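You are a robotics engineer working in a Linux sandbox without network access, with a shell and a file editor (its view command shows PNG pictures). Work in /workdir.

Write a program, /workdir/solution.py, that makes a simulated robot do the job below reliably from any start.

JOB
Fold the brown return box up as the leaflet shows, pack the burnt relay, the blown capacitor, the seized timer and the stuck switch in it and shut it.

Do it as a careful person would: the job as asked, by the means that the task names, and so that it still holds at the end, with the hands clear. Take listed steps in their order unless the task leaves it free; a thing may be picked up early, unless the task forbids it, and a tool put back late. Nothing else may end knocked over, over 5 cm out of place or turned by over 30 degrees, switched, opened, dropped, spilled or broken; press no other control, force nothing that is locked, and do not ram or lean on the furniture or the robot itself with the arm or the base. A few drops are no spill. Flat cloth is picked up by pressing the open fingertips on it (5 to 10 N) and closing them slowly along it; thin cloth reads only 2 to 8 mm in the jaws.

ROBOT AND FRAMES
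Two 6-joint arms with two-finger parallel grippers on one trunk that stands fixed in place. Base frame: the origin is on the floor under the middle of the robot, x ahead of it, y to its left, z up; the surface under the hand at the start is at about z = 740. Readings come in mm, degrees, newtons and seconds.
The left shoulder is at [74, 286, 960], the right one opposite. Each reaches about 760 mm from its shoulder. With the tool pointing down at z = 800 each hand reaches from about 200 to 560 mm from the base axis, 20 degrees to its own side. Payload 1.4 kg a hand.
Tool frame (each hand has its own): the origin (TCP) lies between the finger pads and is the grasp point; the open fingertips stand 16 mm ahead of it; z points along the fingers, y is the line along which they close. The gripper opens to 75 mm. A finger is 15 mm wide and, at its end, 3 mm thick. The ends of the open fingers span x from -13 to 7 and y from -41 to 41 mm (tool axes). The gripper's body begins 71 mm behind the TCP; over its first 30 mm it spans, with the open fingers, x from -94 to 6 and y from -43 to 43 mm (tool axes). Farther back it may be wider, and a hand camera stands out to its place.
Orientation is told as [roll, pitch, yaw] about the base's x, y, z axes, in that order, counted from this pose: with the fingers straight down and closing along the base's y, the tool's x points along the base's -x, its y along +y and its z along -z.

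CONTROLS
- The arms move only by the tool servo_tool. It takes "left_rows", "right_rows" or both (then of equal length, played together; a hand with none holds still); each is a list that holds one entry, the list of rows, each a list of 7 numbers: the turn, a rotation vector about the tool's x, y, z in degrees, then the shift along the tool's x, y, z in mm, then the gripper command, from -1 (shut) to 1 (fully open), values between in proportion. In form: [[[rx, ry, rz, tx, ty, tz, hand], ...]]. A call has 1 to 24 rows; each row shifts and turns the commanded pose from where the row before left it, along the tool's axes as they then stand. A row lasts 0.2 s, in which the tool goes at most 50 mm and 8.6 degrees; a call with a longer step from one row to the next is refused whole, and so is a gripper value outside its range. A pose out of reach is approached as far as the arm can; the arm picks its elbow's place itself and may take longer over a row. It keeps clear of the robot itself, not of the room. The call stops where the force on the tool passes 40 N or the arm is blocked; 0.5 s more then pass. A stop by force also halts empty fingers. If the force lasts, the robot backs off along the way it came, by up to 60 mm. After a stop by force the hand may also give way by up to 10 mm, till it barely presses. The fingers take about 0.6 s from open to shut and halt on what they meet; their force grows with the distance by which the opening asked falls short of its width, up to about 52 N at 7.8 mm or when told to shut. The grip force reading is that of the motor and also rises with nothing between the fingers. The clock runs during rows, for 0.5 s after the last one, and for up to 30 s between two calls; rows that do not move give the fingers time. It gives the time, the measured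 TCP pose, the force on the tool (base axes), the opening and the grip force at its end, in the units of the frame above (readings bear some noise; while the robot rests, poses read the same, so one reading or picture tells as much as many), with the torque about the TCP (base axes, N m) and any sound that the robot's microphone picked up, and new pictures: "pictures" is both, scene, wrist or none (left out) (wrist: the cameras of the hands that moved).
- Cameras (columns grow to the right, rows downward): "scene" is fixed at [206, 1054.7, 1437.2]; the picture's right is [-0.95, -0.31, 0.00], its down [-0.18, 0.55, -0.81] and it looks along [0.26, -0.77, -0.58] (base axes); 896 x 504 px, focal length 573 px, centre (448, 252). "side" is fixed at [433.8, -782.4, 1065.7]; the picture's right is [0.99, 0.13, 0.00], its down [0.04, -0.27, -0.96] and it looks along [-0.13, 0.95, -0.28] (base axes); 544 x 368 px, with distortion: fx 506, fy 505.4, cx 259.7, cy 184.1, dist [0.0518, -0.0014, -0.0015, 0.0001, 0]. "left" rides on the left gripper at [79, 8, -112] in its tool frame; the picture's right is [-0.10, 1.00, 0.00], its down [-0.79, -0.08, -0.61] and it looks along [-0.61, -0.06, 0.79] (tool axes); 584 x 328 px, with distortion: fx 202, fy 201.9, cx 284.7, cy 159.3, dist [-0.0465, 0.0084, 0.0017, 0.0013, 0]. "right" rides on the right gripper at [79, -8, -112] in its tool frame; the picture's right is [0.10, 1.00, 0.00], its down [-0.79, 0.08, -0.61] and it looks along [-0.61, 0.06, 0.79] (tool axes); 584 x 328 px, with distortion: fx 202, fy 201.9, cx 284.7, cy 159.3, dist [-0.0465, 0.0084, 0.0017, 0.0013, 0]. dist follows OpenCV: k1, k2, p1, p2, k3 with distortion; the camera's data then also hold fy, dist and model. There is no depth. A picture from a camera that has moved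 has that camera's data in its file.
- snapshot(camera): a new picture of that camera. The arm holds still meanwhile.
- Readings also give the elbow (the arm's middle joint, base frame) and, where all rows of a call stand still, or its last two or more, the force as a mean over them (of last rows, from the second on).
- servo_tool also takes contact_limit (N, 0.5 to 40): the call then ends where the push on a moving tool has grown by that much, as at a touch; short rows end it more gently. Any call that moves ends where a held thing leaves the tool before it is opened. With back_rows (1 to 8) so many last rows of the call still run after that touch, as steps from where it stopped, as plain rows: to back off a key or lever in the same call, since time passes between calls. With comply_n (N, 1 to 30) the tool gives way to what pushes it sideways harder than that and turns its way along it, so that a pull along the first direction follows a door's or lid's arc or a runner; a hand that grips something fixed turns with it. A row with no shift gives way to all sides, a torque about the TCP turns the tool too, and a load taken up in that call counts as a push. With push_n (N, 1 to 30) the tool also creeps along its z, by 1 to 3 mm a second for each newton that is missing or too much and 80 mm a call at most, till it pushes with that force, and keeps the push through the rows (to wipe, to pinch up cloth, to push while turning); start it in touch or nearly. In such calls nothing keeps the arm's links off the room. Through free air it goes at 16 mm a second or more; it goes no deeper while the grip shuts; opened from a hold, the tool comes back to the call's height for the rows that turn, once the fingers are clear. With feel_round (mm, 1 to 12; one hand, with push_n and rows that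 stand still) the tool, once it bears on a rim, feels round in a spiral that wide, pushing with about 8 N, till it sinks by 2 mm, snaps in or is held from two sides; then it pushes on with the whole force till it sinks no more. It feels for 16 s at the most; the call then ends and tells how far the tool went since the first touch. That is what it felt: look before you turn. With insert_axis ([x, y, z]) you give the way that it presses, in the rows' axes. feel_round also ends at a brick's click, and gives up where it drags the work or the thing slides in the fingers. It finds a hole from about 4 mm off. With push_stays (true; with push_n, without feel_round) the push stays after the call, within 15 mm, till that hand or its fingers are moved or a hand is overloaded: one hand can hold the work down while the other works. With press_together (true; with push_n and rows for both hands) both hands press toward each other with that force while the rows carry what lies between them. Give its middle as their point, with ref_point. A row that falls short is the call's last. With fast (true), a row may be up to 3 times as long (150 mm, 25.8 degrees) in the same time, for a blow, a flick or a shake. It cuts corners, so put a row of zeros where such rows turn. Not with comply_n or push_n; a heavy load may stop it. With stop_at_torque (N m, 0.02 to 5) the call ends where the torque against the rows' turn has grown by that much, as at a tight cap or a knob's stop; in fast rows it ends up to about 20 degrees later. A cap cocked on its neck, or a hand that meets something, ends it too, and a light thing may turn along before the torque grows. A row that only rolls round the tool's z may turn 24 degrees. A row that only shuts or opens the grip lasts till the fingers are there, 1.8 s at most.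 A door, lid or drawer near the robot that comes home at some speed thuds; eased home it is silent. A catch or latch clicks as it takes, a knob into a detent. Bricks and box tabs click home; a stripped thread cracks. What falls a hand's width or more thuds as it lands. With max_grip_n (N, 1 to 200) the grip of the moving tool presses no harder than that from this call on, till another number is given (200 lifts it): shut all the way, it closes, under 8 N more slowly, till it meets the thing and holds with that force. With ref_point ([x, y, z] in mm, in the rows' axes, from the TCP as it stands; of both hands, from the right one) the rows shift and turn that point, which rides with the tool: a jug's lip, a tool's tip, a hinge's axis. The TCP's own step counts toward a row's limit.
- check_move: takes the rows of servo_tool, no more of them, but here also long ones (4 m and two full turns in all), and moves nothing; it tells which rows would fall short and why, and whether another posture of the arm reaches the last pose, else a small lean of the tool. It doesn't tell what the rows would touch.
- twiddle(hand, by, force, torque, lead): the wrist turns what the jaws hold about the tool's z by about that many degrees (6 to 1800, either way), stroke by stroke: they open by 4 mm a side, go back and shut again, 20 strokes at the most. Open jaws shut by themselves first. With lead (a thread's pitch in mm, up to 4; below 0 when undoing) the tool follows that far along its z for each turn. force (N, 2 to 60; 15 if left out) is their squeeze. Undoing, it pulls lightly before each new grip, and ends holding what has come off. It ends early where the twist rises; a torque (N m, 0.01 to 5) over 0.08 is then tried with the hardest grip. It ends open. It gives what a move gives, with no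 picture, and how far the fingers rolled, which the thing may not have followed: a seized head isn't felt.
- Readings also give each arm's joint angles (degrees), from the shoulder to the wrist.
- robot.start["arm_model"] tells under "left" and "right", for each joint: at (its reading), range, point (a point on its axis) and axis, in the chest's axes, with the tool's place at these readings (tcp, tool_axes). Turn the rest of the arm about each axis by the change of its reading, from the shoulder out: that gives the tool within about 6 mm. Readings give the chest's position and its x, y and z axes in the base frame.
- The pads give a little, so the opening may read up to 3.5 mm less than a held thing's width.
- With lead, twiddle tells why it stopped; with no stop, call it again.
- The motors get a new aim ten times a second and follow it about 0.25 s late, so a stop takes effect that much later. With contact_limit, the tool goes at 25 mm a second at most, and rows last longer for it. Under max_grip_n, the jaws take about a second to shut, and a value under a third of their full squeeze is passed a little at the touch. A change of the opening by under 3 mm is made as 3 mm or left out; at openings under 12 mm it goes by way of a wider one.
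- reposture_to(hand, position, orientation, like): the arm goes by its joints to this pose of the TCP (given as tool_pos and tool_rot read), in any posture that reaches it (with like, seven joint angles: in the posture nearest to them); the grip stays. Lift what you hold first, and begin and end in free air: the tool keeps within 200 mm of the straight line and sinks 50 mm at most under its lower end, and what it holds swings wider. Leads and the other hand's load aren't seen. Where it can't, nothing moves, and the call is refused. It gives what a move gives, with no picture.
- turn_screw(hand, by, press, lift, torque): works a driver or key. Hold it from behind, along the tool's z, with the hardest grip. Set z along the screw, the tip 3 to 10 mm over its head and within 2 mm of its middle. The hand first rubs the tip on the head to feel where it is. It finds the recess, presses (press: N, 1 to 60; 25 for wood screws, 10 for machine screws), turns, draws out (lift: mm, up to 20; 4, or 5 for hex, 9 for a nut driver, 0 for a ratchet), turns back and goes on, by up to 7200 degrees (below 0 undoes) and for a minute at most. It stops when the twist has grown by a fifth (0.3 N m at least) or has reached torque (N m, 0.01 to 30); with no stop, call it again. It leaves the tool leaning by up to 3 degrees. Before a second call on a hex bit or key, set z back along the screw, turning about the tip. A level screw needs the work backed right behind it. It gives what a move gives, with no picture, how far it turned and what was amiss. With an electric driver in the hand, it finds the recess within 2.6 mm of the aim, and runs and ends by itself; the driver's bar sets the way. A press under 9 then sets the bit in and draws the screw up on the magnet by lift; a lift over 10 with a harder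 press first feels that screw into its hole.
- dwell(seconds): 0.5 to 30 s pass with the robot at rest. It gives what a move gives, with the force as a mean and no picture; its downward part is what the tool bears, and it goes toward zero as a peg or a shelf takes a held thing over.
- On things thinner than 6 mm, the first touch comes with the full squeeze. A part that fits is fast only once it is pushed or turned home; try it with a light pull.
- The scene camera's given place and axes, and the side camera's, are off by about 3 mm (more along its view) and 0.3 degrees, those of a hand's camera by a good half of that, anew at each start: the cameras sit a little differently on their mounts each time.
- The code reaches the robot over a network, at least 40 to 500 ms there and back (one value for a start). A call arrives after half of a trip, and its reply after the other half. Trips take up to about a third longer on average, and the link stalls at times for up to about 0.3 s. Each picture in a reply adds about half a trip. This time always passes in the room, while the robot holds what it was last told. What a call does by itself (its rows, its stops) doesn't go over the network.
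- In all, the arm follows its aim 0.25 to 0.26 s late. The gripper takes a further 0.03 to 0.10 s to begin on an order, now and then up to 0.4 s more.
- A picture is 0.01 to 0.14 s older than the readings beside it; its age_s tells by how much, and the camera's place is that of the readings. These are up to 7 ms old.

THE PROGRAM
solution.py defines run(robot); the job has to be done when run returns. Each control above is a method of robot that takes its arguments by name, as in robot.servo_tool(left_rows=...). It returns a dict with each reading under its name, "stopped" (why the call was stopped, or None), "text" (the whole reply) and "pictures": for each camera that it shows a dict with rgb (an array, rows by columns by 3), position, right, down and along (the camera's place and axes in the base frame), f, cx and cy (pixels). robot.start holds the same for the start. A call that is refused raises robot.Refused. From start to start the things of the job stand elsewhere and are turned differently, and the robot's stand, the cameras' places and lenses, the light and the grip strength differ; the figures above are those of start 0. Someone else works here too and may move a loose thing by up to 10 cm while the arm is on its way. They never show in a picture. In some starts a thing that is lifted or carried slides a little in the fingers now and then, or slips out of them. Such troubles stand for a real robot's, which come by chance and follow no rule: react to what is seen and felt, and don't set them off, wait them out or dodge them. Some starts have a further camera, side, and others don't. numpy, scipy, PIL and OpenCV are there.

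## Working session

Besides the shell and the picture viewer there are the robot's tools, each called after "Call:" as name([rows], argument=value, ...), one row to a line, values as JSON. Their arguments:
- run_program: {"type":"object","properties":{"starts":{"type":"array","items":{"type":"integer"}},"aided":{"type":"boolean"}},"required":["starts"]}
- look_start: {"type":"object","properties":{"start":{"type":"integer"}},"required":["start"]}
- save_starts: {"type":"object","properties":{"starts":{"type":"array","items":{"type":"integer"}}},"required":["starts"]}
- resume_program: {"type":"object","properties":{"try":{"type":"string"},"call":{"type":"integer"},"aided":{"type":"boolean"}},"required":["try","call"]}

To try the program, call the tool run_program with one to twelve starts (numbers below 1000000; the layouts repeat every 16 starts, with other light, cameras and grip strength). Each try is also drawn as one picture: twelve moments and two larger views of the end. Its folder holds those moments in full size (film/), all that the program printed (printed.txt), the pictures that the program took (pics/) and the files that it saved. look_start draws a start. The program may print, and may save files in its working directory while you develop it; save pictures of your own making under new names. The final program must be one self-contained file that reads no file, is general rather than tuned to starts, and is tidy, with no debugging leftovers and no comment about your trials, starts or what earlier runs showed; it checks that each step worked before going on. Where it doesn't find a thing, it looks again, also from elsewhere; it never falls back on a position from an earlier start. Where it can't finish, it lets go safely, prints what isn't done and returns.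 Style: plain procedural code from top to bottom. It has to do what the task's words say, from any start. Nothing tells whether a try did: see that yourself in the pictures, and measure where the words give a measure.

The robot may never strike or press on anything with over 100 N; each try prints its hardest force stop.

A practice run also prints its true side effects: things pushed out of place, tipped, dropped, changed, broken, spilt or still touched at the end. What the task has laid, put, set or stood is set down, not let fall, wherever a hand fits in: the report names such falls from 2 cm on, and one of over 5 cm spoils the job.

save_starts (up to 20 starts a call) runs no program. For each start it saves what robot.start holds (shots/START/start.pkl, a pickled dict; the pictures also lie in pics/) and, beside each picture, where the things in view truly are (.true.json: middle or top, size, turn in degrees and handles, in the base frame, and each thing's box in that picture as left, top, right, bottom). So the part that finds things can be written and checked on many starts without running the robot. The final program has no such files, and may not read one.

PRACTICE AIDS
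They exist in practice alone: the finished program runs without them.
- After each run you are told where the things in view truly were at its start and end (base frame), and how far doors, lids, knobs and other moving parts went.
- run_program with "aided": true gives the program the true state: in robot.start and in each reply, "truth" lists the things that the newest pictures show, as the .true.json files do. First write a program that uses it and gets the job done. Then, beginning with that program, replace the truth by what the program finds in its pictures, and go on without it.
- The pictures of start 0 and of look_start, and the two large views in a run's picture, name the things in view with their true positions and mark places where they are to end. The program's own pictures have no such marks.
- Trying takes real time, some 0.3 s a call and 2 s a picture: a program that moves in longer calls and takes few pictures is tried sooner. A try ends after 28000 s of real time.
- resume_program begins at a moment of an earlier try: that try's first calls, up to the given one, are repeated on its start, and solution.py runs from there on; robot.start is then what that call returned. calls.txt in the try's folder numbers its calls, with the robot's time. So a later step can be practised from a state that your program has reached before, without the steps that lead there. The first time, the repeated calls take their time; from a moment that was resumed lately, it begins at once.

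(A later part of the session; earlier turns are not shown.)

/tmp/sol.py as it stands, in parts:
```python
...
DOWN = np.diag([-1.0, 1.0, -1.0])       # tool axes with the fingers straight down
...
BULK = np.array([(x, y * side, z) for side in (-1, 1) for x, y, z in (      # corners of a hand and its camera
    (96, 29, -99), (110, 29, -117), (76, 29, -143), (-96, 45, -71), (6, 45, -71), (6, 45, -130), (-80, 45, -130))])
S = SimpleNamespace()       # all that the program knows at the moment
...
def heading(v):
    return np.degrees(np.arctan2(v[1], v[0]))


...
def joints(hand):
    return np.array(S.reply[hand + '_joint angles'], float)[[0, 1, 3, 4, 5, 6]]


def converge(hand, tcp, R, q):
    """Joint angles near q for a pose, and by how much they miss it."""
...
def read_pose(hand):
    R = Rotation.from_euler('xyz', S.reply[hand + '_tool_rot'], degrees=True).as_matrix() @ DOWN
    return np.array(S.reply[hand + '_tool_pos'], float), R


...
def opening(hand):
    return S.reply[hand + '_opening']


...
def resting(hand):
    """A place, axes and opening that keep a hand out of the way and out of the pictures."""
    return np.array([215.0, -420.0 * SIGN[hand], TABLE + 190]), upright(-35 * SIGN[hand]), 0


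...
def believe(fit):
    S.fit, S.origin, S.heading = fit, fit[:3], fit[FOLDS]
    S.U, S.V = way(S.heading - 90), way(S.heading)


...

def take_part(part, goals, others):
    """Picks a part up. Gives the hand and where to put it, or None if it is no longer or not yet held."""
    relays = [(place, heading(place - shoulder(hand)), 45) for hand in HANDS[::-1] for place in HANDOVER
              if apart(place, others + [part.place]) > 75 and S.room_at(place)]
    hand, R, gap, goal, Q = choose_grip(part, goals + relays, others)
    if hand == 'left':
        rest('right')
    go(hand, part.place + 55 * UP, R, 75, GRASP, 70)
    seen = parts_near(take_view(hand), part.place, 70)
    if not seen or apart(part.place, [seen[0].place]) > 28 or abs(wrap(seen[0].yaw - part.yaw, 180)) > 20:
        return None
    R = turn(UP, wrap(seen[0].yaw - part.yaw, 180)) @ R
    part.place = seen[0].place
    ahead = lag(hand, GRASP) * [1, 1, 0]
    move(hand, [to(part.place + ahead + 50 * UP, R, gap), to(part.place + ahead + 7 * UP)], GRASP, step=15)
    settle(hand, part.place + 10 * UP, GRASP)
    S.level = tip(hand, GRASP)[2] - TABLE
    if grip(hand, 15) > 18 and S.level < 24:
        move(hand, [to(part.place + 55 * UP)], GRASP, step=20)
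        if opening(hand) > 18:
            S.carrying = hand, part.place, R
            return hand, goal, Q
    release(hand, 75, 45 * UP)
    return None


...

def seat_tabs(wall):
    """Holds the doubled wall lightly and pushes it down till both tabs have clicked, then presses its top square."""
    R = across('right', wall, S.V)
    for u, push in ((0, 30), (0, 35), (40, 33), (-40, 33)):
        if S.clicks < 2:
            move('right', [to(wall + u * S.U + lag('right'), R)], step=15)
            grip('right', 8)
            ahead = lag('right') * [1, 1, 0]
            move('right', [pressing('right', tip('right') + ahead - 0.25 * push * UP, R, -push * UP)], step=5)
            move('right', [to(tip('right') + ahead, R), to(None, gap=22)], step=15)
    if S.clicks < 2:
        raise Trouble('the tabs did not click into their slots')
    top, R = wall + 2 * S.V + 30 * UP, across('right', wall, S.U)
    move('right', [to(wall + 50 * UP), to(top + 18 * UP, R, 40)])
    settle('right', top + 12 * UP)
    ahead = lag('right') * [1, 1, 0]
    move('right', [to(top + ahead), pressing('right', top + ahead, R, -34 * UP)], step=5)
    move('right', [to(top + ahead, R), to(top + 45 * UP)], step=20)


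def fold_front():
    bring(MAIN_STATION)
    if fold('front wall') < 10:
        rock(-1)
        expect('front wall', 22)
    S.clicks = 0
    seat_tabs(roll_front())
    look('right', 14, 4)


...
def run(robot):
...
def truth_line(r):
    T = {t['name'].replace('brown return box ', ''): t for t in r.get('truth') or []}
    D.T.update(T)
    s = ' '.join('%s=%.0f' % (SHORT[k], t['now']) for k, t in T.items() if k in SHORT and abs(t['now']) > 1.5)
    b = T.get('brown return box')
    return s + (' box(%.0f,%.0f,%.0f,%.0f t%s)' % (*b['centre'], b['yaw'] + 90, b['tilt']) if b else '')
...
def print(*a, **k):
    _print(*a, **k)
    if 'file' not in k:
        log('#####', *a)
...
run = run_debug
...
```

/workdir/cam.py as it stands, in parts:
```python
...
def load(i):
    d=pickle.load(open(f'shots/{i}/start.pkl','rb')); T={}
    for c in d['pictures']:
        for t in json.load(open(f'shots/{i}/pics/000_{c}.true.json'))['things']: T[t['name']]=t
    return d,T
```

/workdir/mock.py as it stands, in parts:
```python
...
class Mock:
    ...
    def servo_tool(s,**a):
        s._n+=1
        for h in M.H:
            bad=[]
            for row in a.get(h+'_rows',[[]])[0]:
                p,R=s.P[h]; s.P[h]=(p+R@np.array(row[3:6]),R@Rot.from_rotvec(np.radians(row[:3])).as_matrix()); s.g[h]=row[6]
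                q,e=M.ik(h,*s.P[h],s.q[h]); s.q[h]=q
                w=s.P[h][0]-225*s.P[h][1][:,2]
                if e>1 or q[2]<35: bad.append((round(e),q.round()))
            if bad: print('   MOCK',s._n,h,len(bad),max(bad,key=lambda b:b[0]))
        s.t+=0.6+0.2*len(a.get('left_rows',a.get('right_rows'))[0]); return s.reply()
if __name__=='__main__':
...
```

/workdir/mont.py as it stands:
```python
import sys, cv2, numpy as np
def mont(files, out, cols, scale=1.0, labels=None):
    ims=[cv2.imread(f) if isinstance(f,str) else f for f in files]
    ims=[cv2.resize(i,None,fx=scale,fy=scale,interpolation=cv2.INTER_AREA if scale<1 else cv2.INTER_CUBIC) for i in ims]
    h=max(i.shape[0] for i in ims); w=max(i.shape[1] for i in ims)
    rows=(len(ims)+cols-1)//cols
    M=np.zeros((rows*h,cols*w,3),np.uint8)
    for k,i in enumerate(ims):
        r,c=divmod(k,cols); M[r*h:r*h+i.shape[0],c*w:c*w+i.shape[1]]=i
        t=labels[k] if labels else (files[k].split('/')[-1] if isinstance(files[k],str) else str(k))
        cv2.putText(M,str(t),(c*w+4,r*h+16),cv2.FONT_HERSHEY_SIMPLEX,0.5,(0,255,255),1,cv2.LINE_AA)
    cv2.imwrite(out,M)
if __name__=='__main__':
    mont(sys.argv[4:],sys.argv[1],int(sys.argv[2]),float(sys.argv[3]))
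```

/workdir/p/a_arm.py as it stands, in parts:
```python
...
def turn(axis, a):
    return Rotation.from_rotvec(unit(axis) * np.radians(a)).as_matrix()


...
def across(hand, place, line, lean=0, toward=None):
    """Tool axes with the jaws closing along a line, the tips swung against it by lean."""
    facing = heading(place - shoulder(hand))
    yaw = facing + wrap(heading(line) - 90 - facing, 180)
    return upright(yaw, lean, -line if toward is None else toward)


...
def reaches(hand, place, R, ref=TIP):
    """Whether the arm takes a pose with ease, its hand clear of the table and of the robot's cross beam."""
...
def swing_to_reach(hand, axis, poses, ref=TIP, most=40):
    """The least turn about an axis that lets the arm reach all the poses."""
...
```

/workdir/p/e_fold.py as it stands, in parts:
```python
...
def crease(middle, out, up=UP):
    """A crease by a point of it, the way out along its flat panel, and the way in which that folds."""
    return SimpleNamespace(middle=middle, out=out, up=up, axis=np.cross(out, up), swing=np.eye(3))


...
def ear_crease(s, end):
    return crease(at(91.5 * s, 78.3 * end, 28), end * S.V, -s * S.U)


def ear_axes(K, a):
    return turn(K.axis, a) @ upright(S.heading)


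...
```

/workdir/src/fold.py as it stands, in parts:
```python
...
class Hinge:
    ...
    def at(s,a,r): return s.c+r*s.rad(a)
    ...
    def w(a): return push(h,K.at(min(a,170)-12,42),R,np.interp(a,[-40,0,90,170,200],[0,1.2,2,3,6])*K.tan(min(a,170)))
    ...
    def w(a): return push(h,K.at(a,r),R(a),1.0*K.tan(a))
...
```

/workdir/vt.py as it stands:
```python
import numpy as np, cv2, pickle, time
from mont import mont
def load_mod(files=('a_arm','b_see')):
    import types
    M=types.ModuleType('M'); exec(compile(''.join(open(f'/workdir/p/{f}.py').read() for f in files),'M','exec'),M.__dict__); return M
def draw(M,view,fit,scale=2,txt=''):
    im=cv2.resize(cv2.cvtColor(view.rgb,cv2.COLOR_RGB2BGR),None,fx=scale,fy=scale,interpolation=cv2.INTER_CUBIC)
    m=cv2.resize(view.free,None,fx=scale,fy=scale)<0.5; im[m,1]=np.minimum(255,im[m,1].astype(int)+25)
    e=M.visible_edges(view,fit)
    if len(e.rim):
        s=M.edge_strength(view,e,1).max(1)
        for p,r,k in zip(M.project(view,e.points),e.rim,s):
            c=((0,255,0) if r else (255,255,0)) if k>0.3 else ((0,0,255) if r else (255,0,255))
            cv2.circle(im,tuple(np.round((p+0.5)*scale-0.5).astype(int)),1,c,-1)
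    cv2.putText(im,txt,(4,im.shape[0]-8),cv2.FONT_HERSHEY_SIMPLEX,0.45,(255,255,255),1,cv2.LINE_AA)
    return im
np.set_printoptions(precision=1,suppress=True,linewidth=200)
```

```bash
cd /workdir; cat > mock2.py <<'E'
import sys, os, json, pickle, types, time, numpy as np
from scipy.spatial.transform import Rotation as Rot
os.makedirs('/tmp/mock',exist_ok=True); os.chdir('/tmp/mock'); open('log.txt','w')
M=types.ModuleType('M'); exec(compile(open('/tmp/sol.py').read(),'/tmp/sol.py','exec'),M.__dict__); S=M.S
L=int(sys.argv[1]); soft=len(sys.argv)>2 and sys.argv[2]=='soft'
if not soft: M.STIFFNESS=M.STIFFNESS*1000
st=pickle.load(open(f'/workdir/shots/{L}/start.pkl','rb'))
things={}
import glob
for f in glob.glob(f'/workdir/shots/{L}/pics/*.true.json'):
    for t in json.load(open(f))['things']: things[t['name']]=t
box=things['brown return box']; BOX=np.array([*box['centre'][:2],box['yaw']+90.])
parts={n:[np.array([*things[n]['centre'][:2],740.]),things[n]['yaw']] for n in M.PARTS if n in things}
class Refused(Exception): pass
class Mock:
    Refused=Refused
    def __init__(s):
        s._n=0; s.t=0; S.reply=st; s.q={h:M.joints(h) for h in M.HANDS}; s.P={h:M.read_pose(h) for h in M.HANDS}; s.g={h:75 for h in M.HANDS}; s.start=st; s.held=None; s.pics=0; s.w={}
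    def reply(s,text='time_s'):
        r={'time_s':round(s.t,1),'stopped':None,'text':text,'pictures':{}}
        for h in M.HANDS:
            p,R=s.P[h]; r[h+'_tool_pos']=p; r[h+'_tool_rot']=Rot.from_matrix(R@M.DOWN.T).as_euler('xyz',degrees=True); r[h+'_force']=[0,0,0]; r[h+'_opening']=max(s.g[h],s.w.get(h,0))
            r[h+'_joint angles']=np.insert(s.q[h],2,0)
        return r
    def dwell(s,seconds): s.t+=seconds; return s.reply()
    def snapshot(s,camera): s._n+=1; s.t+=0.5; s.pics+=1; return s.reply()
    def servo_tool(s,**a):
        import traceback; names=[f.name for f in traceback.extract_stack()]; s._n+=1
        for h in M.HANDS:
            bad=[]
            for row in a.get(h+'_rows',[[]])[0]:
                assert np.linalg.norm(row[:3])<8.6 and np.linalg.norm(row[3:6])<50, (row,names)
                p,R=s.P[h]; s.P[h]=(p+R@np.array(row[3:6]),R@Rot.from_rotvec(np.radians(row[:3])).as_matrix()); s.g[h]=(row[6]+1)*37.5
                q,e=M.converge(h,*s.P[h],s.q[h]); s.q[h]=q
                x,_,z=(s.P[h][0]+M.BULK@s.P[h][1].T).T
                if e>1 or q[2]<33 or np.any((x<138)&(z<915)): bad.append((round(e),q.round(),s.P[h][0].round()))
                if s.held and s.held[0]==h: parts[s.held[1]]=[(s.P[h][0]+s.P[h][1]@M.GRASP)*[1,1,0]+[0,0,740],M.heading(s.P[h][1][:,1])+s.held[2]]
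            if bad: print('   MOCK',s._n,names[-7:-2],h,len(bad),max(bad,key=lambda b:b[0]))
            if h+'_rows' in a:
                if 'grip' in names:
                    s.w[h]=30 if 'take_part' in names else 9 if 'fold_front' in names and 'rock' not in names and 'slide' not in names else 2.2
                    if 'take_part' in names:
                        n=min(parts,key=lambda n:np.linalg.norm(parts[n][0]-s.P[h][0])); s.held=(h,n,parts[n][1]-M.heading(s.P[h][1][:,1]))
                if 'release' in names: s.w[h]=0; s.held=None
        s.t+=0.8+0.2*len(a.get('left_rows',a.get('right_rows'))[0]); return s.reply('click, click' if 'seat_tabs' in names else 'time_s')
R=Mock()
def take_view(c): S.reply=S.robot.snapshot(camera=c); return None
M.take_view=take_view; M.make_view=lambda *a:None; M.upright_view=lambda v:v; M.righted=lambda v,e:v
def look(c,*a,**k): take_view(c)
M.look=look
first=[1]
def locate(view,*a):
    f=S.fit.copy()
    if first: f[[0,1,6]]=BOX; first.pop()
    M.believe(f); return True
M.locate=locate
M.spot_parts=lambda v,e:[p[0].copy() for p in parts.values()]
M.parts_near=lambda v,place,far=130,h=0:sorted([types.SimpleNamespace(name=n,place=p[0].copy(),yaw=p[1]) for n,p in parts.items() if np.abs(p[0]-place)[:2].max()<far],key=lambda p:np.linalg.norm(p.place-place))
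print('layout',L,BOX,len(parts))
M.run(R); print('time',R.t,'calls',R._n,'pics',R.pics, 'pushes',open('log.txt').read().count('PUSH'))
E
python3 mock2.py 0
```

```text
layout 0 [341. 112.   4.] 4
   MOCK 81 ['raise_side', 'bend_side', 'tilt_by_edge', 'move', 'play'] right 5 (119, array([ 40.,  62.,  26.,  82., 109.,  38.]), array([428., -33., 918.]))
   MOCK 82 ['raise_side', 'bend_side', 'tilt_by_edge', 'move', 'play'] right 4 (114, array([ 38.,  63.,  26.,  83., 108.,  36.]), array([428., -42., 911.]))
   MOCK 107 ['raise_side', 'bend_side', 'tilt_by_wall', 'move', 'play'] left 12 (144, array([ 45.,  66.,  22.,  81., 111.,  52.]), array([428., -26., 917.]))
Trouble when trying to fold in the right back ear: the right hand cannot reach its work.
Trouble when trying to fold in the right back ear: the right hand cannot reach its work.
Trouble when trying to fold in the right back ear: the right hand cannot reach its work.
Trouble when trying to fold in the right back ear: the right hand cannot reach its work.
Not done: fold in the right back ear, fold in the left front ear, fold in the left back ear, fold the front wall, bend the back wall, fold the right wing, fold the left wing, fold the flap, raise the back wall, pack the parts, shut the lid.
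0:0/122s 1:73/43s 2:99/37s 3:124/28s 4:139/10s FAILED  real 3
time 239.39999999999984 calls 144 pics 32 pushes 2
```

```bash
cd /workdir; grep -l "tilt(" runs/*/solution.py | head -3; for r in 028 029 030 031 032; do echo == $r; sed -n '/^def run/,$p' runs/${r}_start8/solution.py | cut -c1-200; cut -c1-200 runs/${r}_start8/printed.txt | head -22; done
```

```text
runs/035_start8/solution.py
runs/036_start8/solution.py
runs/037_start8/solution.py
== 028
def run(robot):
    init(robot); go(right=((400,-200,850),ori(0),-1),pictures='scene'); frame()
    K=Hinge(B(0,283.7,1.5),S.V); h,o='left','right'
    w,path=hold(o,B(0,175,3),S.V,side=4*S.V); go(**{o:w},clear=830); mv(o,path,step=10); sh('hold')
    for k in range(3):
        if lift(h,K,40.3): break
    overfold(h,K,40.3,100)
    mv(o,[(B(0,175,10),),(B(0,160,100),)],pictures='scene'); sh('done',o)
    go(left=(HOME['left'],ori(0))); frame()
    carry('right',(91.5,20,28),across('right',B(91.5,20,28),S.U),np.array([330,0,740.]),0); frame(); print(S.o,S.yaw)
    go(right=((380,-250,850),ori(0),-1),pictures='scene'); sh('P1')
4 hold r [ -3.7 172.5   1.1] e [37.9 68.2 94. ] F [-0.7 -4.2 22.8] o0 RBe=74 LBe=87 RS=90 LS=90 IW=89 box [0. 0. 2.] 0.0 0
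7 engaged z0=740.0 l [ -2.6 318.8   0.2] e [ 1.4 63.9  2.3] F [-2.1 10.5  2.3] o75 RBe=74 LBe=87 RS=90 LS=90 IW=89 box [-0.2  1.   2. ] 0.0 0
8 lifted l [ -2.6 317.    5.4] e [  1.8  80.1 -10.6] F [-2.2 13.2 -1.3] o75 RBe=74 LBe=87 RS=90 LS=90 IW=89 FL=7 box [0. 0. 2.] 0.0 0
   polar 9.328473325772448 33.789035989697645 35.075274446279735
9 rest l [ -4.3 343.2  32.5] e [-4.3 -0.5 -4.9] F [ 0.9  0.1 -0.4] o74 RBe=74 LBe=87 RS=90 LS=90 IW=89 box [0. 0. 2.] 0.0 0
12 engaged z0=740.0 l [ -2.4 318.9   0.3] e [ 1.6 64.   2.3] F [-1.  10.3  1.9] o75 RBe=74 LBe=87 RS=90 LS=90 IW=89 box [0. 0. 2.] 0.0 0
13 lifted l [ -2.2 316.9   5.6] e [  2.2  79.9 -10.6] F [ 0.1 14.3 -1.5] o75 RBe=74 LBe=87 RS=90 LS=90 IW=89 FL=8 box [0. 0. 2.] 0.0 0
   polar 9.414900596515652 33.6818938471868 35.19311010211006
14 rest l [ -3.4 342.8  32.4] e [-3.4 -0.9 -5. ] F [-2.2  1.6 -1.3] o74 RBe=74 LBe=87 RS=90 LS=90 IW=89 box [0. 0. 2.] 0.0 0
17 engaged z0=740.0 l [ -2.3 318.2   0.9] e [ 1.7 63.3  2.9] F [ 2.3 10.4  1.1] o75 RBe=74 LBe=87 RS=90 LS=90 IW=89 box [0. 0. 2.] 0.0 0
18 lifted l [ -2.7 316.8   5.2] e [  1.8  80.3 -10.5] F [ 0.2 13.7 -2. ] o75 RBe=74 LBe=87 RS=90 LS=90 IW=89 FL=7 box [-1.  -0.2  2. ] 0.0 0
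   polar 8.891332168613777 33.49352113130293 34.49126479668441
19 rest l [ -5.  344.1  31.8] e [-5.   0.4 -5.4] F [ 1.1 -0.1 -0.2] o74 RBe=74 LBe=87 RS=90 LS=90 IW=89 box [-1.  -0.2  2. ] 0.0 0
22 peak l [ -6.2 243.1  39.5] e [-0.1  2.5  2.2] F [ 3.6  0.7 -0.8] o0 RBe=74 LBe=87 RS=90 LS=90 IW=89 box [-1.  -0.2  2. ] 0.0 0
   polar (np.float64(136.84708073681472), np.float64(55.594986336091324))
23 free l [ -3.1 332.3  48.3] e [-3.1 -1.1 -2.9] F [ 1.7  1.  -0.5] o0 RBe=74 LBe=87 RS=90 LS=90 IW=89 box [-1.  -0.2  2. ] 0.0 0
24 done r [ -2.6 164.  108.6] e [-2.6  4.   8.6] F [-1.7 -1.8  0.6] o0 RBe=74 LBe=87 RS=90 LS=90 WT=90 box [-1.  -0.2  2. ] 0.0 0
grip 2.3 23.2
[342.  -5. 740.] -3.0
34 P1 r [240.8  50.5 111.2] e [-1.8 -0.2  1.2] F [ 1.  -2.6 -0.3] o2 RBe=74 LBe=87 RS=90 LS=90 FW=89 WT=90 IW=89 box [0. 0. 2.] 0.0 0
== 029
def run(robot):
    init(robot); snap(); frame()
    for h,s,N in (('right',1,12),('left',-1,17)):
        K=Hinge(B(s*86.7,215,1.5),s*S.U); o=other(h)
        w,path=hold(o,B(-s*30,205,3),s*S.U,side=5*s*S.U); go(**{o:w},clear=820); mv(o,path,step=10); sh('hold',o)
        for k in range(3):
            if lift(h,K,42.3,N): break
        overfold(h,K,42.3,105)
        mv(o,[(B(-s*30,205,10),),(B(-s*60,205,100),)],pictures='scene'); sh('done',o); frame()
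   route: out of reach left [548.3  14.2 820. ] 28.238614016232653
   ! 589.7 ["left hand out of reach, approached as far as the arm can: row 15 (row 15: the arm can't take that pose from this posture; short by 24.0 mm and 2.0 degrees)"]
   ! 592.1 ["left hand out of reach, approached as far as the arm can: row 9 (row 9: the arm can't take that pose from this posture; short by 10.0 mm and 0.0 degrees)"]
Traceback (most recent call last):
  File "solution.py", line 284, in run
    w,path=hold(o,B(-s*30,205,3),s*S.U,side=5*s*S.U); go(**{o:w},clear=820); mv(o,path,step=10); sh('hold',o)
                                                                             ~~^^^^^^^^^^^^^^^^
  File "solution.py", line 135, in mv
    def mv(h,path,ref=TIP,**kw): return move(**{h:path,h[0]+'ref':ref},**kw)
                                        ~~~~^^^^^^^^^^^^^^^^^^^^^^^^^^^^^^^^
  File "solution.py", line 48, in move
    r=S.robot.servo_tool(**a,**kw); take(r)
Refused: row 1 steps farther than a row can; nothing moved
== 030
def run(robot):
    init(robot); snap(); frame()
    for h,s,N in (('right',1,12),('left',-1,17)):
        K=Hinge(B(s*86.7,195,1.5),s*S.U); o=other(h)
        w,path=hold(o,B(-s*40,165,3),s*S.U,side=5*s*S.U); go(**{o:w},clear=820); mv(o,path,step=10); sh('hold',o)
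        for k in range(3):
            if lift(h,K,42.3,N): break
        overfold(h,K,42.3,105)
        mv(o,[(B(-s*40,165,10),),(B(-s*40,150,100),)],pictures='scene'); sh('done',o); frame()
4 hold l [-42.6 164.4   1.8] e [25.1 43.9 96.2] F [-5.4 -0.2 24.1] o0 RBe=74 LBe=87 RS=90 LS=90 IW=89 box [0. 0. 2.] 0.0 0
   route: out of reach right [ 529.4 -156.   790. ] 5.5523938925267755
   ! 597.4 ["right hand out of reach, approached as far as the arm can: row 11 (row 11: the arm can't take that pose from this posture; short by 8.0 mm and 0.0 degrees)"]
   ! 599.2 ["right hand out of reach, approached as far as the arm can: row 6 (row 6: the arm can't take that pose from this posture; short by 8.0 mm and 0.0 degrees)"]
7 engaged z0=766.8 r [ 54.8 183.1  18.2] e [  2.   -5.2 -10.7] F [-1.   4.5 -0.3] o75 RBe=74 LBe=87 RS=90 LS=90 IW=89 box [0. 0. 2.] 0.0 0
   ! 603.4 ['right hand out of reach, approached as far as the arm can: row 2 (row 2: the arm would meet the other arm; short by 15.0 mm and 1.0 degrees)']
8 lifted r [ 17.8 175.7  29.6] e [0. 0. 0.] F [4.7 0.2 0.9] o75 RBe=74 LBe=87 RS=90 LS=90 IW=89 box [0. 0. 2.] 0.0 0
   polar 177.72146393436662 68.93150334207961 -31.887348691765293
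   ! 606.3 ["right hand out of reach, approached as far as the arm can: row 11 (row 11: the arm can't take that pose from this posture; short by 7.0 mm and 1.0 degrees)"]
9 rest r [102.6 183.   52.7] e [0. 0. 0.] F [ 0.7 -2.8 -0.5] o75 RBe=74 LBe=87 RS=90 LS=90 IW=89 box [0. 0. 2.] 0.0 0
12 peak r [ 43.1 190.9  42.1] e [1.8 2.5 5. ] F [0.6 1.3 0.2] o0 RBe=74 LBe=87 RS=90 LS=90 IW=89 box [0. 0. 2.] 0.0 0
   polar (np.float64(137.0669441687401), np.float64(59.54498176367425))
13 free r [137.3 196.1  50.8] e [ 1.5  1.1 -3.8] F [-0.9  6.9 -0.5] o0 RBe=74 LBe=87 RS=90 LS=90 IW=89 box [0. 0. 2.] 0.0 0
   ! 618.6 ["left hand out of reach, approached as far as the arm can: row 3 (row 3: the arm can't take that pose from this posture; short by 9.0 mm and 0.0 degrees)"]
14 done l [-44.8 157.2  -1.9] e [0. 0. 0.] F [-1.2 -0.5  9.6] o0 RBe=74 LBe=87 RS=90 LS=90 IW=89 box [0. 0. 2.] 0.0 0
16 hold r [ 42.2 164.2  -0.8] e [-30.3  42.8  86.7] F [ 4.8 -2.1 24. ] o0 RBe=74 LBe=87 RS=90 LS=90 IW=89 box [0. 0. 2.] 0.0 0
   route: out of reach left [544.1 125.6 790. ] 25.778512373701158
   ! 625.3 ["left hand out of reach, approached as far as the arm can: row 3 (row 3: the arm can't take that pose from this posture; short by 22.0 mm and 0.0 degrees)"]
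   ! 626.3 ["left hand out of reach, approached as far as the arm can: row 2 (row 2: the arm can't take that pose from this posture; short by 8.0 mm and 0.0 degrees)"]
19 engaged z0=746.1 l [-50.2 167.4   6.6] e [-26.    2.   -6.8] F [0.9 0.6 1.3] o75 RBe=74 LBe=87 RS=90 LS=90 IW=89 box [0. 0. 2.] 0.0 0
   ! 632.0 ['left hand out of reach, approached as far as the arm can: row 2 (row 2: the arm would meet the other arm; short by 33.0 mm and 3.0 degrees)']
20 lifted l [-20.5 165.2   7.3] e [0. 0. 0.] F [-4.2  0.5  2.4] o74 RBe=74 LBe=87 RS=90 LS=90 IW=89 box [0. 0. 2.] 0.0 0
== 031
def run(robot):
    init(robot); snap(); frame()
    for h,s,N in (('right',1,12),('left',-1,17)):
        K=Hinge(B(s*86.7,195,1.5),s*S.U); o=other(h)
        w,path=hold(o,B(-s*40,165,3),s*S.U,side=5*s*S.U); go(**{o:w},clear=820); mv(o,path,step=10); sh('hold',o)
        for k in range(3):
            if lift(h,K,42.3,N): break
        overfold(h,K,42.3,105)
        mv(o,[(B(-s*40,165,10),),(B(-s*40,150,100),)],pictures='scene'); sh('done',o); frame()
   pitched left 8
4 hold l [-43.5 164.5   1.7] e [29.2 65.5 92.2] F [-5.5 -0.3 23.6] o0 RBe=74 LBe=87 RS=90 LS=90 IW=89 box [0. 0. 2.] 0.0 0
   pitched right 16
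7 engaged z0=741.6 r [117.7 191.1   3. ] e [70.4 -3.1 -8.7] F [9.9 0.8 2.5] o75 RBe=74 LBe=87 RS=90 LS=90 IW=89 box [0. 0. 2.] 0.0 0
8 lifted r [ 71.9 191.5  28.6] e [ 6.9 -7.1 -2.7] F [ 1.3 -2.9 -0.1] o75 RBe=74 LBe=87 RS=90 LS=90 IW=89 box [1.  0.1 2. ] 0.0 0
   polar 118.81075098566336 30.7500246608288 31.03277097148685
9 rest r [135.4 192.1  64.8] e [-1.7 -2.9 -3.3] F [-0.6  1.4 -1.2] o75 RBe=74 LBe=87 RS=90 LS=90 IW=89 box [1.  0.1 2. ] 0.0 0
   pitched right 8
12 peak r [ 41.8 187.5  44.8] e [0.5 1.  6.7] F [ 0.5 -1.3  1.6] o0 RBe=74 LBe=87 RS=90 LS=90 IW=89 box [1.  0.1 2. ] 0.0 0
   polar (np.float64(136.05944694151407), np.float64(62.406599437261605))
13 free r [134.9 194.6  51.8] e [-0.9 -0.4 -2.8] F [-0.6  1.9  0.4] o0 RBe=74 LBe=87 RS=90 LS=90 IW=89 box [1.  0.1 2. ] 0.0 0
   ! 619.9 ["left hand out of reach, approached as far as the arm can: row 5 (row 5: the arm can't take that pose from this posture; short by 22.0 mm and 0.0 degrees)"]
14 done l [-43.  163.    5.9] e [0. 0. 0.] F [ 0.4 -0.6  2.4] o0 RBe=74 LBe=87 RS=90 LS=90 IW=89 box [1.  0.1 2. ] 0.0 0
   pitched right 0
16 hold r [ 41.1 163.3  -0.7] e [-31.3  41.9  86.7] F [ 5.1 -1.9 23.8] o0 RBe=74 LBe=87 RS=90 LS=90 IW=89 box [0. 0. 2.] 0.0 0
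   pitched left -16
   ! 626.3 ["left hand out of reach, approached as far as the arm can: row 1 (row 1: the arm can't take that pose from this posture; short by 9.0 mm and 0.0 degrees)"]
   ! 627.3 ["left hand out of reach, approached as far as the arm can: row 2 (row 2: the arm can't take that pose from this posture; short by 9.0 mm and 0.0 degrees)"]
19 engaged z0=746.1 l [-26.  187.7  16. ] e [-15.9   0.8  -6.9] F [-2.1 -4.1  0.7] o75 RBe=74 LBe=87 RS=90 LS=90 IW=89 box [-1.  -0.1  2. ] 0.0 0
   ! 632.7 ['left hand out of reach, approached as far as the arm can: row 2 (row 2: the arm would meet the other arm; short by 39.0 mm and 2.0 degrees)']
20 lifted l [-16.8 185.6  20.1] e [0. 0. 0.] F [-5.3 -1.5  2.8] o74 RBe=74 LBe=87 RS=90 LS=90 IW=89 box [-1.  -0.1  2. ] 0.0 0
   polar 168.6519189460381 71.30749015222187 -60.7428811891144
== 032
def run(robot):
    init(robot); snap(); frame()
    carry('right',(91.5,20,28),across('right',B(91.5,20,28),S.U),np.array([300,0,740.]),0); frame(); print(S.o,S.yaw)
    go(right=((330,-250,850),ori(0),-1))
    for h,s,N in (('right',1,12),('left',-1,12)):
        K=Hinge(B(s*86.7,188,1.5),s*S.U); o=other(h)
        w,path=hold(o,B(-s*40,165,3),s*S.U,side=4*s*S.U); go(**{o:w},clear=820); mv(o,path,step=10); sh('hold',o)
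        for k in range(3):
            if lift(h,K,42.3,N): break
        overfold(h,K,42.3,105)
        unhold(o,w); snap(); sh('done',o); frame()
grip 2.3 24.1
[309.  -5. 740.] -4.0
   pitched left 0
12 hold l [-44.4 166.1   1.8] e [30.3 43.8 88.2] F [-2.7  0.  24.4] o0 RBe=74 LBe=87 RS=91 LS=90 IW=89 box [0. 0. 2.] 0.0 0
15 engaged z0=738.9 r [118.7 187.3  -0.5] e [66.  -4.7 -1. ] F [10.9 -3.7  1.3] o75 RBe=74 LBe=87 RS=91 LS=90 IW=89 box [0. 0. 2.] 0.0 0
16 lifted r [ 66.5 192.   25.4] e [ 3.4 -0.   1. ] F [ 1.3 -2.6 -0.1] o75 RBe=74 LBe=87 RS=91 LS=90 IW=89 box [0. 0. 2.] 0.0 0
   polar 127.25642611326053 33.38497211863767 32.01554127120836
17 rest r [136.5 185.5  65.5] e [-0.6 -2.5 -2.6] F [ 0.7 -0.9 -1.2] o75 RBe=74 LBe=87 RS=91 LS=90 IW=89 box [0. 0. 2.] 0.0 0
20 engaged z0=738.9 r [118.6 186.6  -0.2] e [65.9 -5.4 -0.7] F [8.2 3.3 1.2] o75 RBe=74 LBe=87 RS=91 LS=90 IW=89 box [0. 0. 2.] 0.0 0
21 lifted r [ 82.7 188.7  19.7] e [19.7 -3.3 -4.8] F [-1.7  2.2  0.3] o75 RBe=74 LBe=87 RS=91 LS=90 IW=89 RW=2 box [0. 0. 2.] 0.0 0
   polar 100.83801447726425 21.134882432344433 31.93508361218144
22 rest r [137.1 184.9  64.7] e [-0.  -3.1 -3.4] F [-0.1  0.5 -1.4] o75 RBe=74 LBe=87 RS=91 LS=90 IW=89 RW=2 box [0. 0. 2.] 0.0 0
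25 engaged z0=739.0 r [118.5 187.3   0.1] e [65.7 -4.6 -0.4] F [10.  -0.9  0.6] o75 RBe=74 LBe=87 RS=91 LS=90 IW=89 RW=2 box [0. 0. 2.] 0.0 0
26 lifted r [116.9 187.4  14.6] e [54.  -4.6 -9.8] F [ 7.6  1.  -1.7] o75 RBe=74 LBe=87 RS=91 LS=90 IW=89 RW=22 box [0. 0. 2.] 0.0 0
   polar 27.387092138602835 33.99740451375641 31.776897643383716
27 rest r [146.6 184.2  45. ] e [ 0.1 -3.8 -4.1] F [-0.   0.4 -0.8] o75 RBe=74 LBe=87 RS=91 LS=90 IW=89 RW=7 box [0. 0. 2.] 0.0 0
   pitched right 0
30 peak r [ 45.7 182.4  42.8] e [ 1.3 -1.4  4.2] F [0.3 1.3 0.3] o0 RBe=74 LBe=87 RS=91 LS=90 IW=89 RW=7 box [0. 0. 2.] 0.0 0
   polar (np.float64(134.75110473680792), np.float64(58.187744245261236))
31 free r [136.2 187.5  53. ] e [ 0.4 -0.5 -1.6] F [-0.7  3.6 -0.8] o0 RBe=74 LBe=87 RS=91 LS=90 IW=89 RW=7 box [0. 0. 2.] 0.0 0
33 done l [-43.2 163.8  83.5] e [-3.2 -1.2 -4.5] F [-0.3 -1.4 -0.8] o0 RBe=74 LBe=87 RS=91 LS=90 WT=90 RW=7 box [0. 0. 2.] 0.0 0
   pitched right 0
```

```bash
cd /workdir; for r in 035_start8 036_start8 ; do echo == $r; sed -n '/^def run/,$p' runs/${r}/solution.py | cut -c1-200; cut -c1-200 runs/${r}/printed.txt | head -24; done; for r in 010_start4 011_start8; do echo == $r; sed -n '/^def run/,$p' runs/${r}/solution.py | cut -c1-200| head -20; cut -c1-180 runs/${r}/printed.txt | head -24; done
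```

```text
== 035_start8
def run(robot):
    init(robot); snap(); frame()
    for h,s in (('right',1),('left',-1)):
        o=other(h); K=Hinge(B(-s*91.5,40,1.5),s*S.U)
        w,path=hold(o,B(-s*118,40,3),s*S.U,F=20,lean=35,side=3*s*S.U); go(**{o:w},clear=820); mv(o,path,step=10); sh('hold',o)
        tilt(h,K,232,pics='both')
        unhold(o,w); snap(); sh('done',o); frame()
   pitched left 0
4 hold l [-117.4   38.6    3.1] e [27.9 26.6 67. ] F [-3.8 -0.2 22. ] o0  box [0. 0. 2.] 0.0 0
7 engaged z0=739.3 r [134.4  40.6   0. ] e [25.8  1.1  4.9] F [ 5.4 -1.   3.8] o70  box [0. 0. 2.] 0.0 0
8 lifted r [131.   40.7  35.9] e [36.3 -2.  -9.8] F [ 6.6 -0.3 -1. ] o70 RS=2 LS=8 BW=2 box [-1. -0. 14.] 0.0 8
   polar 9.3 225.5 225.9
9 lifted r [116.6  39.7  89.1] e [37.1 -1.3 -7.1] F [ 6.2 -3.6  0.1] o70 RS=5 LS=21 BW=6 LW=2 box [-6.  -0.1 35. ] 0.0 21
   polar 23.3 226.6 225.9
10 lifted r [ 62.   41.6 137.2] e [5.6 1.1 2.9] F [ 0.8 -2.7 -0.9] o70  box [1. 0. 2.] 0.0 0
   polar 41.9 206.4 225.9
11 rest r [163.9  37.7  38.1] e [ 3.5 -2.3 -2.2] F [-0.8 -0.   0.1] o70  box [1. 0. 2.] 0.0 0
13 done l [-117.4   36.2   82.3] e [ 0.6 -3.8 -5.7] F [-0.1 -0.4 -0.9] o0 LS=4 box [1. 0. 2.] 0.0 0
   pitched right 0
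15 hold r [122.8  37.7  -0.9] e [-24.2  26.3  61.8] F [ 1.5  1.  20.2] o0 LS=4 box [0. 0. 2.] 0.0 0
18 engaged z0=741.4 l [-136.4   39.8    1.9] e [-28.    1.1   5.4] F [-6.9 -1.9  5.7] o71 LS=4 box [0. 0. 2.] 0.0 0
19 lifted l [-133.5   40.    32.9] e [-36.8  -1.9 -14.7] F [-5.8 -0.7 -0.5] o71 RS=6 LS=9 BW=2 box [ 0.  0. 11.] 0.0 6
   polar 8.0 227.2 227.9
20 lifted l [-118.6   39.5   88.2] e [-37.4  -1.  -10.5] F [-6.8 -4.1  0.4] o71 RS=19 LS=13 BW=5 RW=2 box [ 5.   0.1 33. ] 0.0 20
   polar 22.4 227.3 227.9
21 lifted l [-92.1  39.6 135.6] e [-34.3  -0.6  -1.7] F [-5.6 -2.5  0.9] o70 RS=33 LS=13 BW=10 RW=4 box [15.  -0.7 53. ] 0.0 34
   polar 36.2 227.4 227.9
22 rest l [-161.1   36.5   31.8] e [-0.8 -3.5 -8.5] F [ 0.1 -0.2 -0.8] o70 RS=2 LS=6 RW=2 box [0. 0. 5.] 0.0 2
24 done r [122.1  37.2  85.5] e [ 4.1 -2.8 -2.5] F [ 0.2 -1.1 -0.9] o0 RS=9 LS=6 box [-1. -0.  2.] -1.0 0
== 036_start8
def run(robot):
    init(robot); snap(); frame()
    go(left=((330,250,880),ori(0),-1))
    kink('right',-1,40); frame(); print(S.o,S.yaw)
    flapfold('left',Hinge(B(0,283.7,1.5),S.V),40.3,B(0,190,3))
    snap(); sh('done'); frame()
grip 2.0 56.1
8 kinked r [-92.7  54.9  81.4] e [-0.9  4.7 25.9] F [-1.8 -4.2  8.3] o2 RFe=90 LFe=90 RBe=75 LBe=87 RS=89 LS=91 FW=89 WT=88 IW=91 BW=16 box [ 1.1 20.6 73. ] -3.0 38
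10 rest r [-93.    1.   69.5] e [-1.2  0.2 -0. ] F [-0.1  0.6 -1.6] o30 RFe=90 LFe=90 RBe=75 LBe=87 RS=89 LS=91 FW=89 WT=87 IW=92 box [ 1.4 -1.8  1. ] -4.0 0
[ 415. -118.  740.] 75.0
   pitched left -8
   pitched right 0
   route: out of reach left [505.3 219.1 830. ] 33.16703592640926
   ! 516.5 ['the left forearm leant on something, up to 25 N', 'stops so far: 1', 'stopped in row 14 (left hand): the arm was blocked; the commanded pose is now the measured one']
   ! 519.8 ['the left forearm leant on something, up to 9 N', 'stops so far: 1']
12 under l [  3.9 322.4   8.1] e [3.9 9.4 3.6] F [2.2 4.1 1.9] o0 RBe=75 LBe=87 RS=89 LS=91 WT=87 LID=5 box [0. 0. 1.] 0.0 0
   ! 525.2 ['stops so far: 1']
   ! 526.4 ['stops so far: 1']
14 held r [ -2.9 182.3  -0.9] e [ 39.5  77.2 100.3] F [ 0.1 -2.  24.1] o0 RBe=75 LBe=87 RS=89 LS=90 IW=92 LID=2 FL=19 box [-1.2  0.7  5. ] 0.0 2
   ! 530.0 ['stops so far: 1']
15 90 l [ -1.3 259.6  37.1] e [ 6.3 17.3 -4.8] F [-1.7  3.2 -0.2] o0 RBe=75 LBe=87 RS=89 LS=90 IW=92 LID=2 FL=128 box [-1.2  0.7  5. ] 0.0 2
   polar (np.float64(124.02610203238143), np.float64(42.99488366350197))
   ! 533.6 ['stops so far: 1']
16 peak l [-12.8 240.4   5. ] e [  5.9 -24.1  36.9] F [-1.1 -2.2 10.5] o0 RBe=75 LBe=87 RS=89 LS=90 IW=92 LID=2 FL=68 box [-1.2  0.7  5. ] 0.0 2
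   polar (np.float64(175.43507203996683), np.float64(43.39133503650318))
   ! 535.7 ['stops so far: 1']
17 press l [-13.3 241.8   3.3] e [ 23.3 -41.8  64.7] F [ 1.  -3.2 20.4] o0 RBe=75 LBe=87 RS=89 LS=90 IW=92 LID=2 FL=68 box [-1.2  0.7  5. ] 0.0 2
   ! 541.2 ['stops so far: 1']
   ! 542.2 ['stops so far: 1']
19 free l [ -1.1 293.3 118. ] e [-1.1 -4.1 -2.5] F [-0.7 -0.5 -1.6] o0 RBe=75 LBe=87 RS=89 LS=90 IW=92 LID=2 FL=68 box [-1.2  0.7  5. ] 0.0 2
== 010_start4
def run(robot):
    init(robot); frame()
    Rl=ori(S.yaw,28,S.U)
    move(left=[(B(-30,30,60),Rl,-1)],right=[(B(155,-30,80),ori(S.yaw),-1)])
    move(left=[(B(-30,30,3),),push('left',B(-30,30,3),Rl,-24*UP+5*S.U)],step=10)
    def arc(a,r): return B(91.5+r*cs(a)[0],-30,2.3+r*cs(a)[1])
    def tan(a): return -S.U*cs(a)[1]+UP*cs(a)[0]
    def rad(a): return -S.U*cs(a)[0]-UP*cs(a)[1]
    done=False
    for g,lean,F,dn in ((-1,3,6,5),(-1,12,6,5),(1,3,6,6),(-1,3,10,6),(-1,12,10,6),(1,3,10,6)):
        ref=np.array([0,-37.5 if g>0 else 2.5,16]); R=ori(S.yaw,lean,-S.U)
        snap('right'); frame()
        move(right=[(B(152,-30,20),R,g),(B(148,-30,0),)],rref=ref,step=10); z0=tip('right',ref)[2]-740
        move(right=[push('right',arc(0,51),R,2*rad(0)-2*UP,ref),push('right',arc(0,51),R,F*rad(0)-dn*UP,ref)],step=6,rref=ref)
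        out=['%.1f,%.1f'%((tip('right',ref)-S.o)@S.U,tip('right',ref)[2]-740)]
        for a in (2,6,10,15,20,26,32,40):
            move(right=[push('right',arc(a,51),R,F*rad(a)+min(3.5,1+0.3*a)*tan(a),ref)],step=8,rref=ref,pictures='wrist')
            d=tip('right',ref)-S.o; out.append('%.1f,%.1f:%.1f'%(d@S.U,d[2],S.T['right side']['now']))
            if np.hypot(d@S.U-91.5,d[2])<42 or (a>10 and S.T['right side']['now']<3): break
        else: done=True
-1 3 6 5 z0 2.7 142.0,2.4 141.3,3.8:0.3 141.3,6.1:3.1 140.8,10.2:6.3 98.2,30.0:0.4
11 rest r [149.8 -30.2  35.9] e [-2.7 -0.2 -3.9] F [-1.6  2.2  0.1] o0  box [0. 0. 1.] 0.0 0
-1 12 6 5 z0 3.2 141.8,4.0 141.0,5.2:1.0 140.7,7.5:3.1 106.5,27.1:1.1
18 rest r [150.6 -31.2  37.6] e [-1.8 -1.2 -1.9] F [ 1.  -1.8 -0.1] o0  box [0. 0. 1.] 0.0 0
1 3 6 6 z0 2.5 143.0,2.4 142.7,3.7:1.1 142.8,5.3:3.2 142.4,8.3:6.6 141.9,10.5:9.4 141.2,13.9:12.1 92.1,29.4:0.0
28 rest r [109.1 -32.3  40.1] e [-3.4 -2.3 -1.8] F [-0.2  0.5 -0.6] o75  box [0. 0. 1.] 0.0 0
-1 3 10 6 z0 2.4 140.7,2.8 140.5,4.2:0.7 139.9,6.7:3.1 139.6,8.7:5.5 139.1,10.8:7.5 138.9,11.8:9.1 90.7,29.4:0.0
38 rest r [150.7 -28.9  38.4] e [-1.8  1.1 -1.4] F [-1.4  1.7 -0.6] o0  box [0. 0. 1.] 0.0 0
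-1 12 10 6 z0 3.4 140.0,3.8 139.5,5.4:0.0 85.7,33.1:-0.0
44 rest r [148.4 -28.7  37.7] e [-4.1  1.3 -1.7] F [-0.1  1.6 -0.6] o0  box [0. 0. 1.] 0.0 0
1 3 10 6 z0 2.3 141.0,2.7 140.5,4.2:0.4 140.5,5.7:2.5 139.9,7.2:4.1 139.9,9.6:7.0 139.6,11.1:8.5 139.5,11.1:8.6 138.5,16.9:15.7 137.1,19.8:20.1
56 rest r [109.1 -30.1  39.5] e [-3.4 -0.1 -2.4] F [-2.2  3.4 -0.3] o75 RS=4 box [-1. -1.  1.] 0.0 0
== 011_start8
def run(robot):
    init(robot)
    go(left=(HOME['left'],ori(0)),pictures='scene')
    spots=[(300,-450),(380,-450),(460,-450),(300,-370)]
    for n,s in zip(NAMES,spots):
        t=S.T[n]; p=np.array([*t['centre'][:2],745.]); az=np.degrees(np.arctan2(p[1]+300,p[0]-60))
        y=(t['yaw']-az+90)%180-90+az
        R=ori(y); go(right=(p+40*UP,R,jaw(t['size'][1]+20)),clear=810); settle('right',p+40*UP)
        mv('right',[(ctip('right')-40*UP,)],step=15); mv('right',[(ctip('right'),None,-1,1)],max_grip_n=15)
        print(n,S.r['right_opening'],S.r['right_finger_force'],tip('right'))
        q=np.array([*s,746.]); go(right=(q+20*UP,ori(-30)),clear=800); mv('right',[(q,)],step=8)
        mv('right',[(q,None,jaw(t['size'][1]+20),1)]); mv('right',[(q+60*UP,)])
    go(right=(HOME['right'],ori(0)),pictures='scene'); frame()
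    R=ori(S.yaw)
    go(left=(B(0,0,20),R,1)); mv('left',[(B(0,0,3),),push('left',B(0,0,3),R,-4*UP)],step=8,pictures='scene',max_grip_n=200); sh('pressed','left')
    mv('left',[push('left',B(0,50,3),R,-4*UP+2*S.V)],step=10,pictures='scene'); sh('slid','left')
    mv('left',[push('left',B(50,50,3),R,-4*UP+2*S.U)],step=10,pictures='scene'); sh('slid','left')
    R=ori(S.yaw+20)
    mv('left',[push('left',B(50,50,3),R,-4*UP)],step=10,turn=3,pictures='scene'); sh('turned','left')
    R=ori(S.yaw)
burnt relay 31.6 15.5 [ 457.2 -111.1  745.1]
blown capacitor 0.0 43.0 [ 372.1 -148.5  742.9]
seized timer 43.8 15.4 [ 377.  -218.6  743.7]
stuck switch 25.8 15.0 [ 260.1 -133.3  744.5]
40 pressed l [0.1 1.1 3.6] e [2.8 2.4 7. ] F [-0.4  0.6  4.5] o75  box [0. 0. 1.] 0.0 0
41 slid l [ 1.2 50.3  3.6] e [  0.6 -14.6   7.3] F [-0.2 -1.3  4.1] o75  box [ 1.8 32.2  1. ] 1.0 0
42 slid l [51.5 54.4  3.8] e [-8.   3.2  8.2] F [-3.3 -1.4  4.3] o75  box [26.6 34.9  1. ] 2.0 0
43 turned l [50.5 60.   3.9] e [ 5.2 12.9 10.2] F [0.9 2.4 3.7] o75  box [28.6 35.1  1. ] 2.0 0
44 turned l [50.6 52.1  3.8] e [1.9 2.9 4.3] F [-0.3  0.4  1.8] o75  box [27.6 35.   1. ] 2.0 0
45 slid l [95.4 93.8  5.2] e [-3.1 -5.2  6.9] F [-2.2 -2.3  1.9] o75  box [52.5 51.8  1. ] 6.0 0
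46 up l [100.1  98.7  55.1] e [ 0.1 -1.3 -4.9] F [-1.6 -2.2 -1.6] o75  box [52.5 51.8  2. ] 6.0 0
```

```bash
cd /workdir; cat > t6.py <<'E'
from vt import *
M=load_mod(('a_arm','b_see','c_look','d_parts','e_fold')); S=M.S; UP=M.UP
def need(hand,axis,poses,ref=M.TIP):
    try:
        T=M.swing_to_reach(hand,axis,poses,ref); return round(np.degrees(np.arccos((np.trace(T)-1)/2)))
    except M.Trouble: return None
for x,y in ((405,-20),(405,-50),(385,-20),(385,-50),(370,-40)):
    M.believe(np.r_[x,y,740,np.zeros(18)])
    out=[]
    for v in (-40,0,20):
        K=M.crease(M.at(-91.5,v),S.U); R=M.across('right',M.at(120,v),K.out,16); ref=M.pad(R,K.out,70)
        for a,rot in ((46,34),(46,24)):
            T=M.turn(K.axis,rot)
            out.append(need('right',T@K.out,[(M.arc(K,a,200),T@R)],ref))
    ears=[]
    for side,end in (('right',-1),('right',1),('left',-1),('left',1)):
        K=M.ear_crease(M.SIGN[side],end)
        ears.append([a for a in range(-45,90,5) if M.reaches(side,M.arc(K,a,38)+45*UP,M.ear_axes(K,a))])
    print(x,y,out,[(e[0],e[-1]) if e else None for e in ears])
E
python3 t6.py
```

```text
405 -20 [10, 0, 15, 5, 15, 10] [(-45, 75), (-45, 85), (-45, 70), None]
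405 -50 [5, 0, 10, 0, 10, 5] [(-45, 80), (-45, 85), (-45, 65), None]
385 -20 [5, 0, 10, 0, 15, 5] [(-45, 75), (-45, 85), (-45, 70), (-45, -35)]
385 -50 [0, 0, 5, 0, 10, 0] [(-45, 80), (-45, 85), (-45, 65), (-45, -45)]
370 -40 [0, 0, 5, 0, 10, 0] [(-45, 75), (-45, 85), (-45, 65), (-45, -30)]
```

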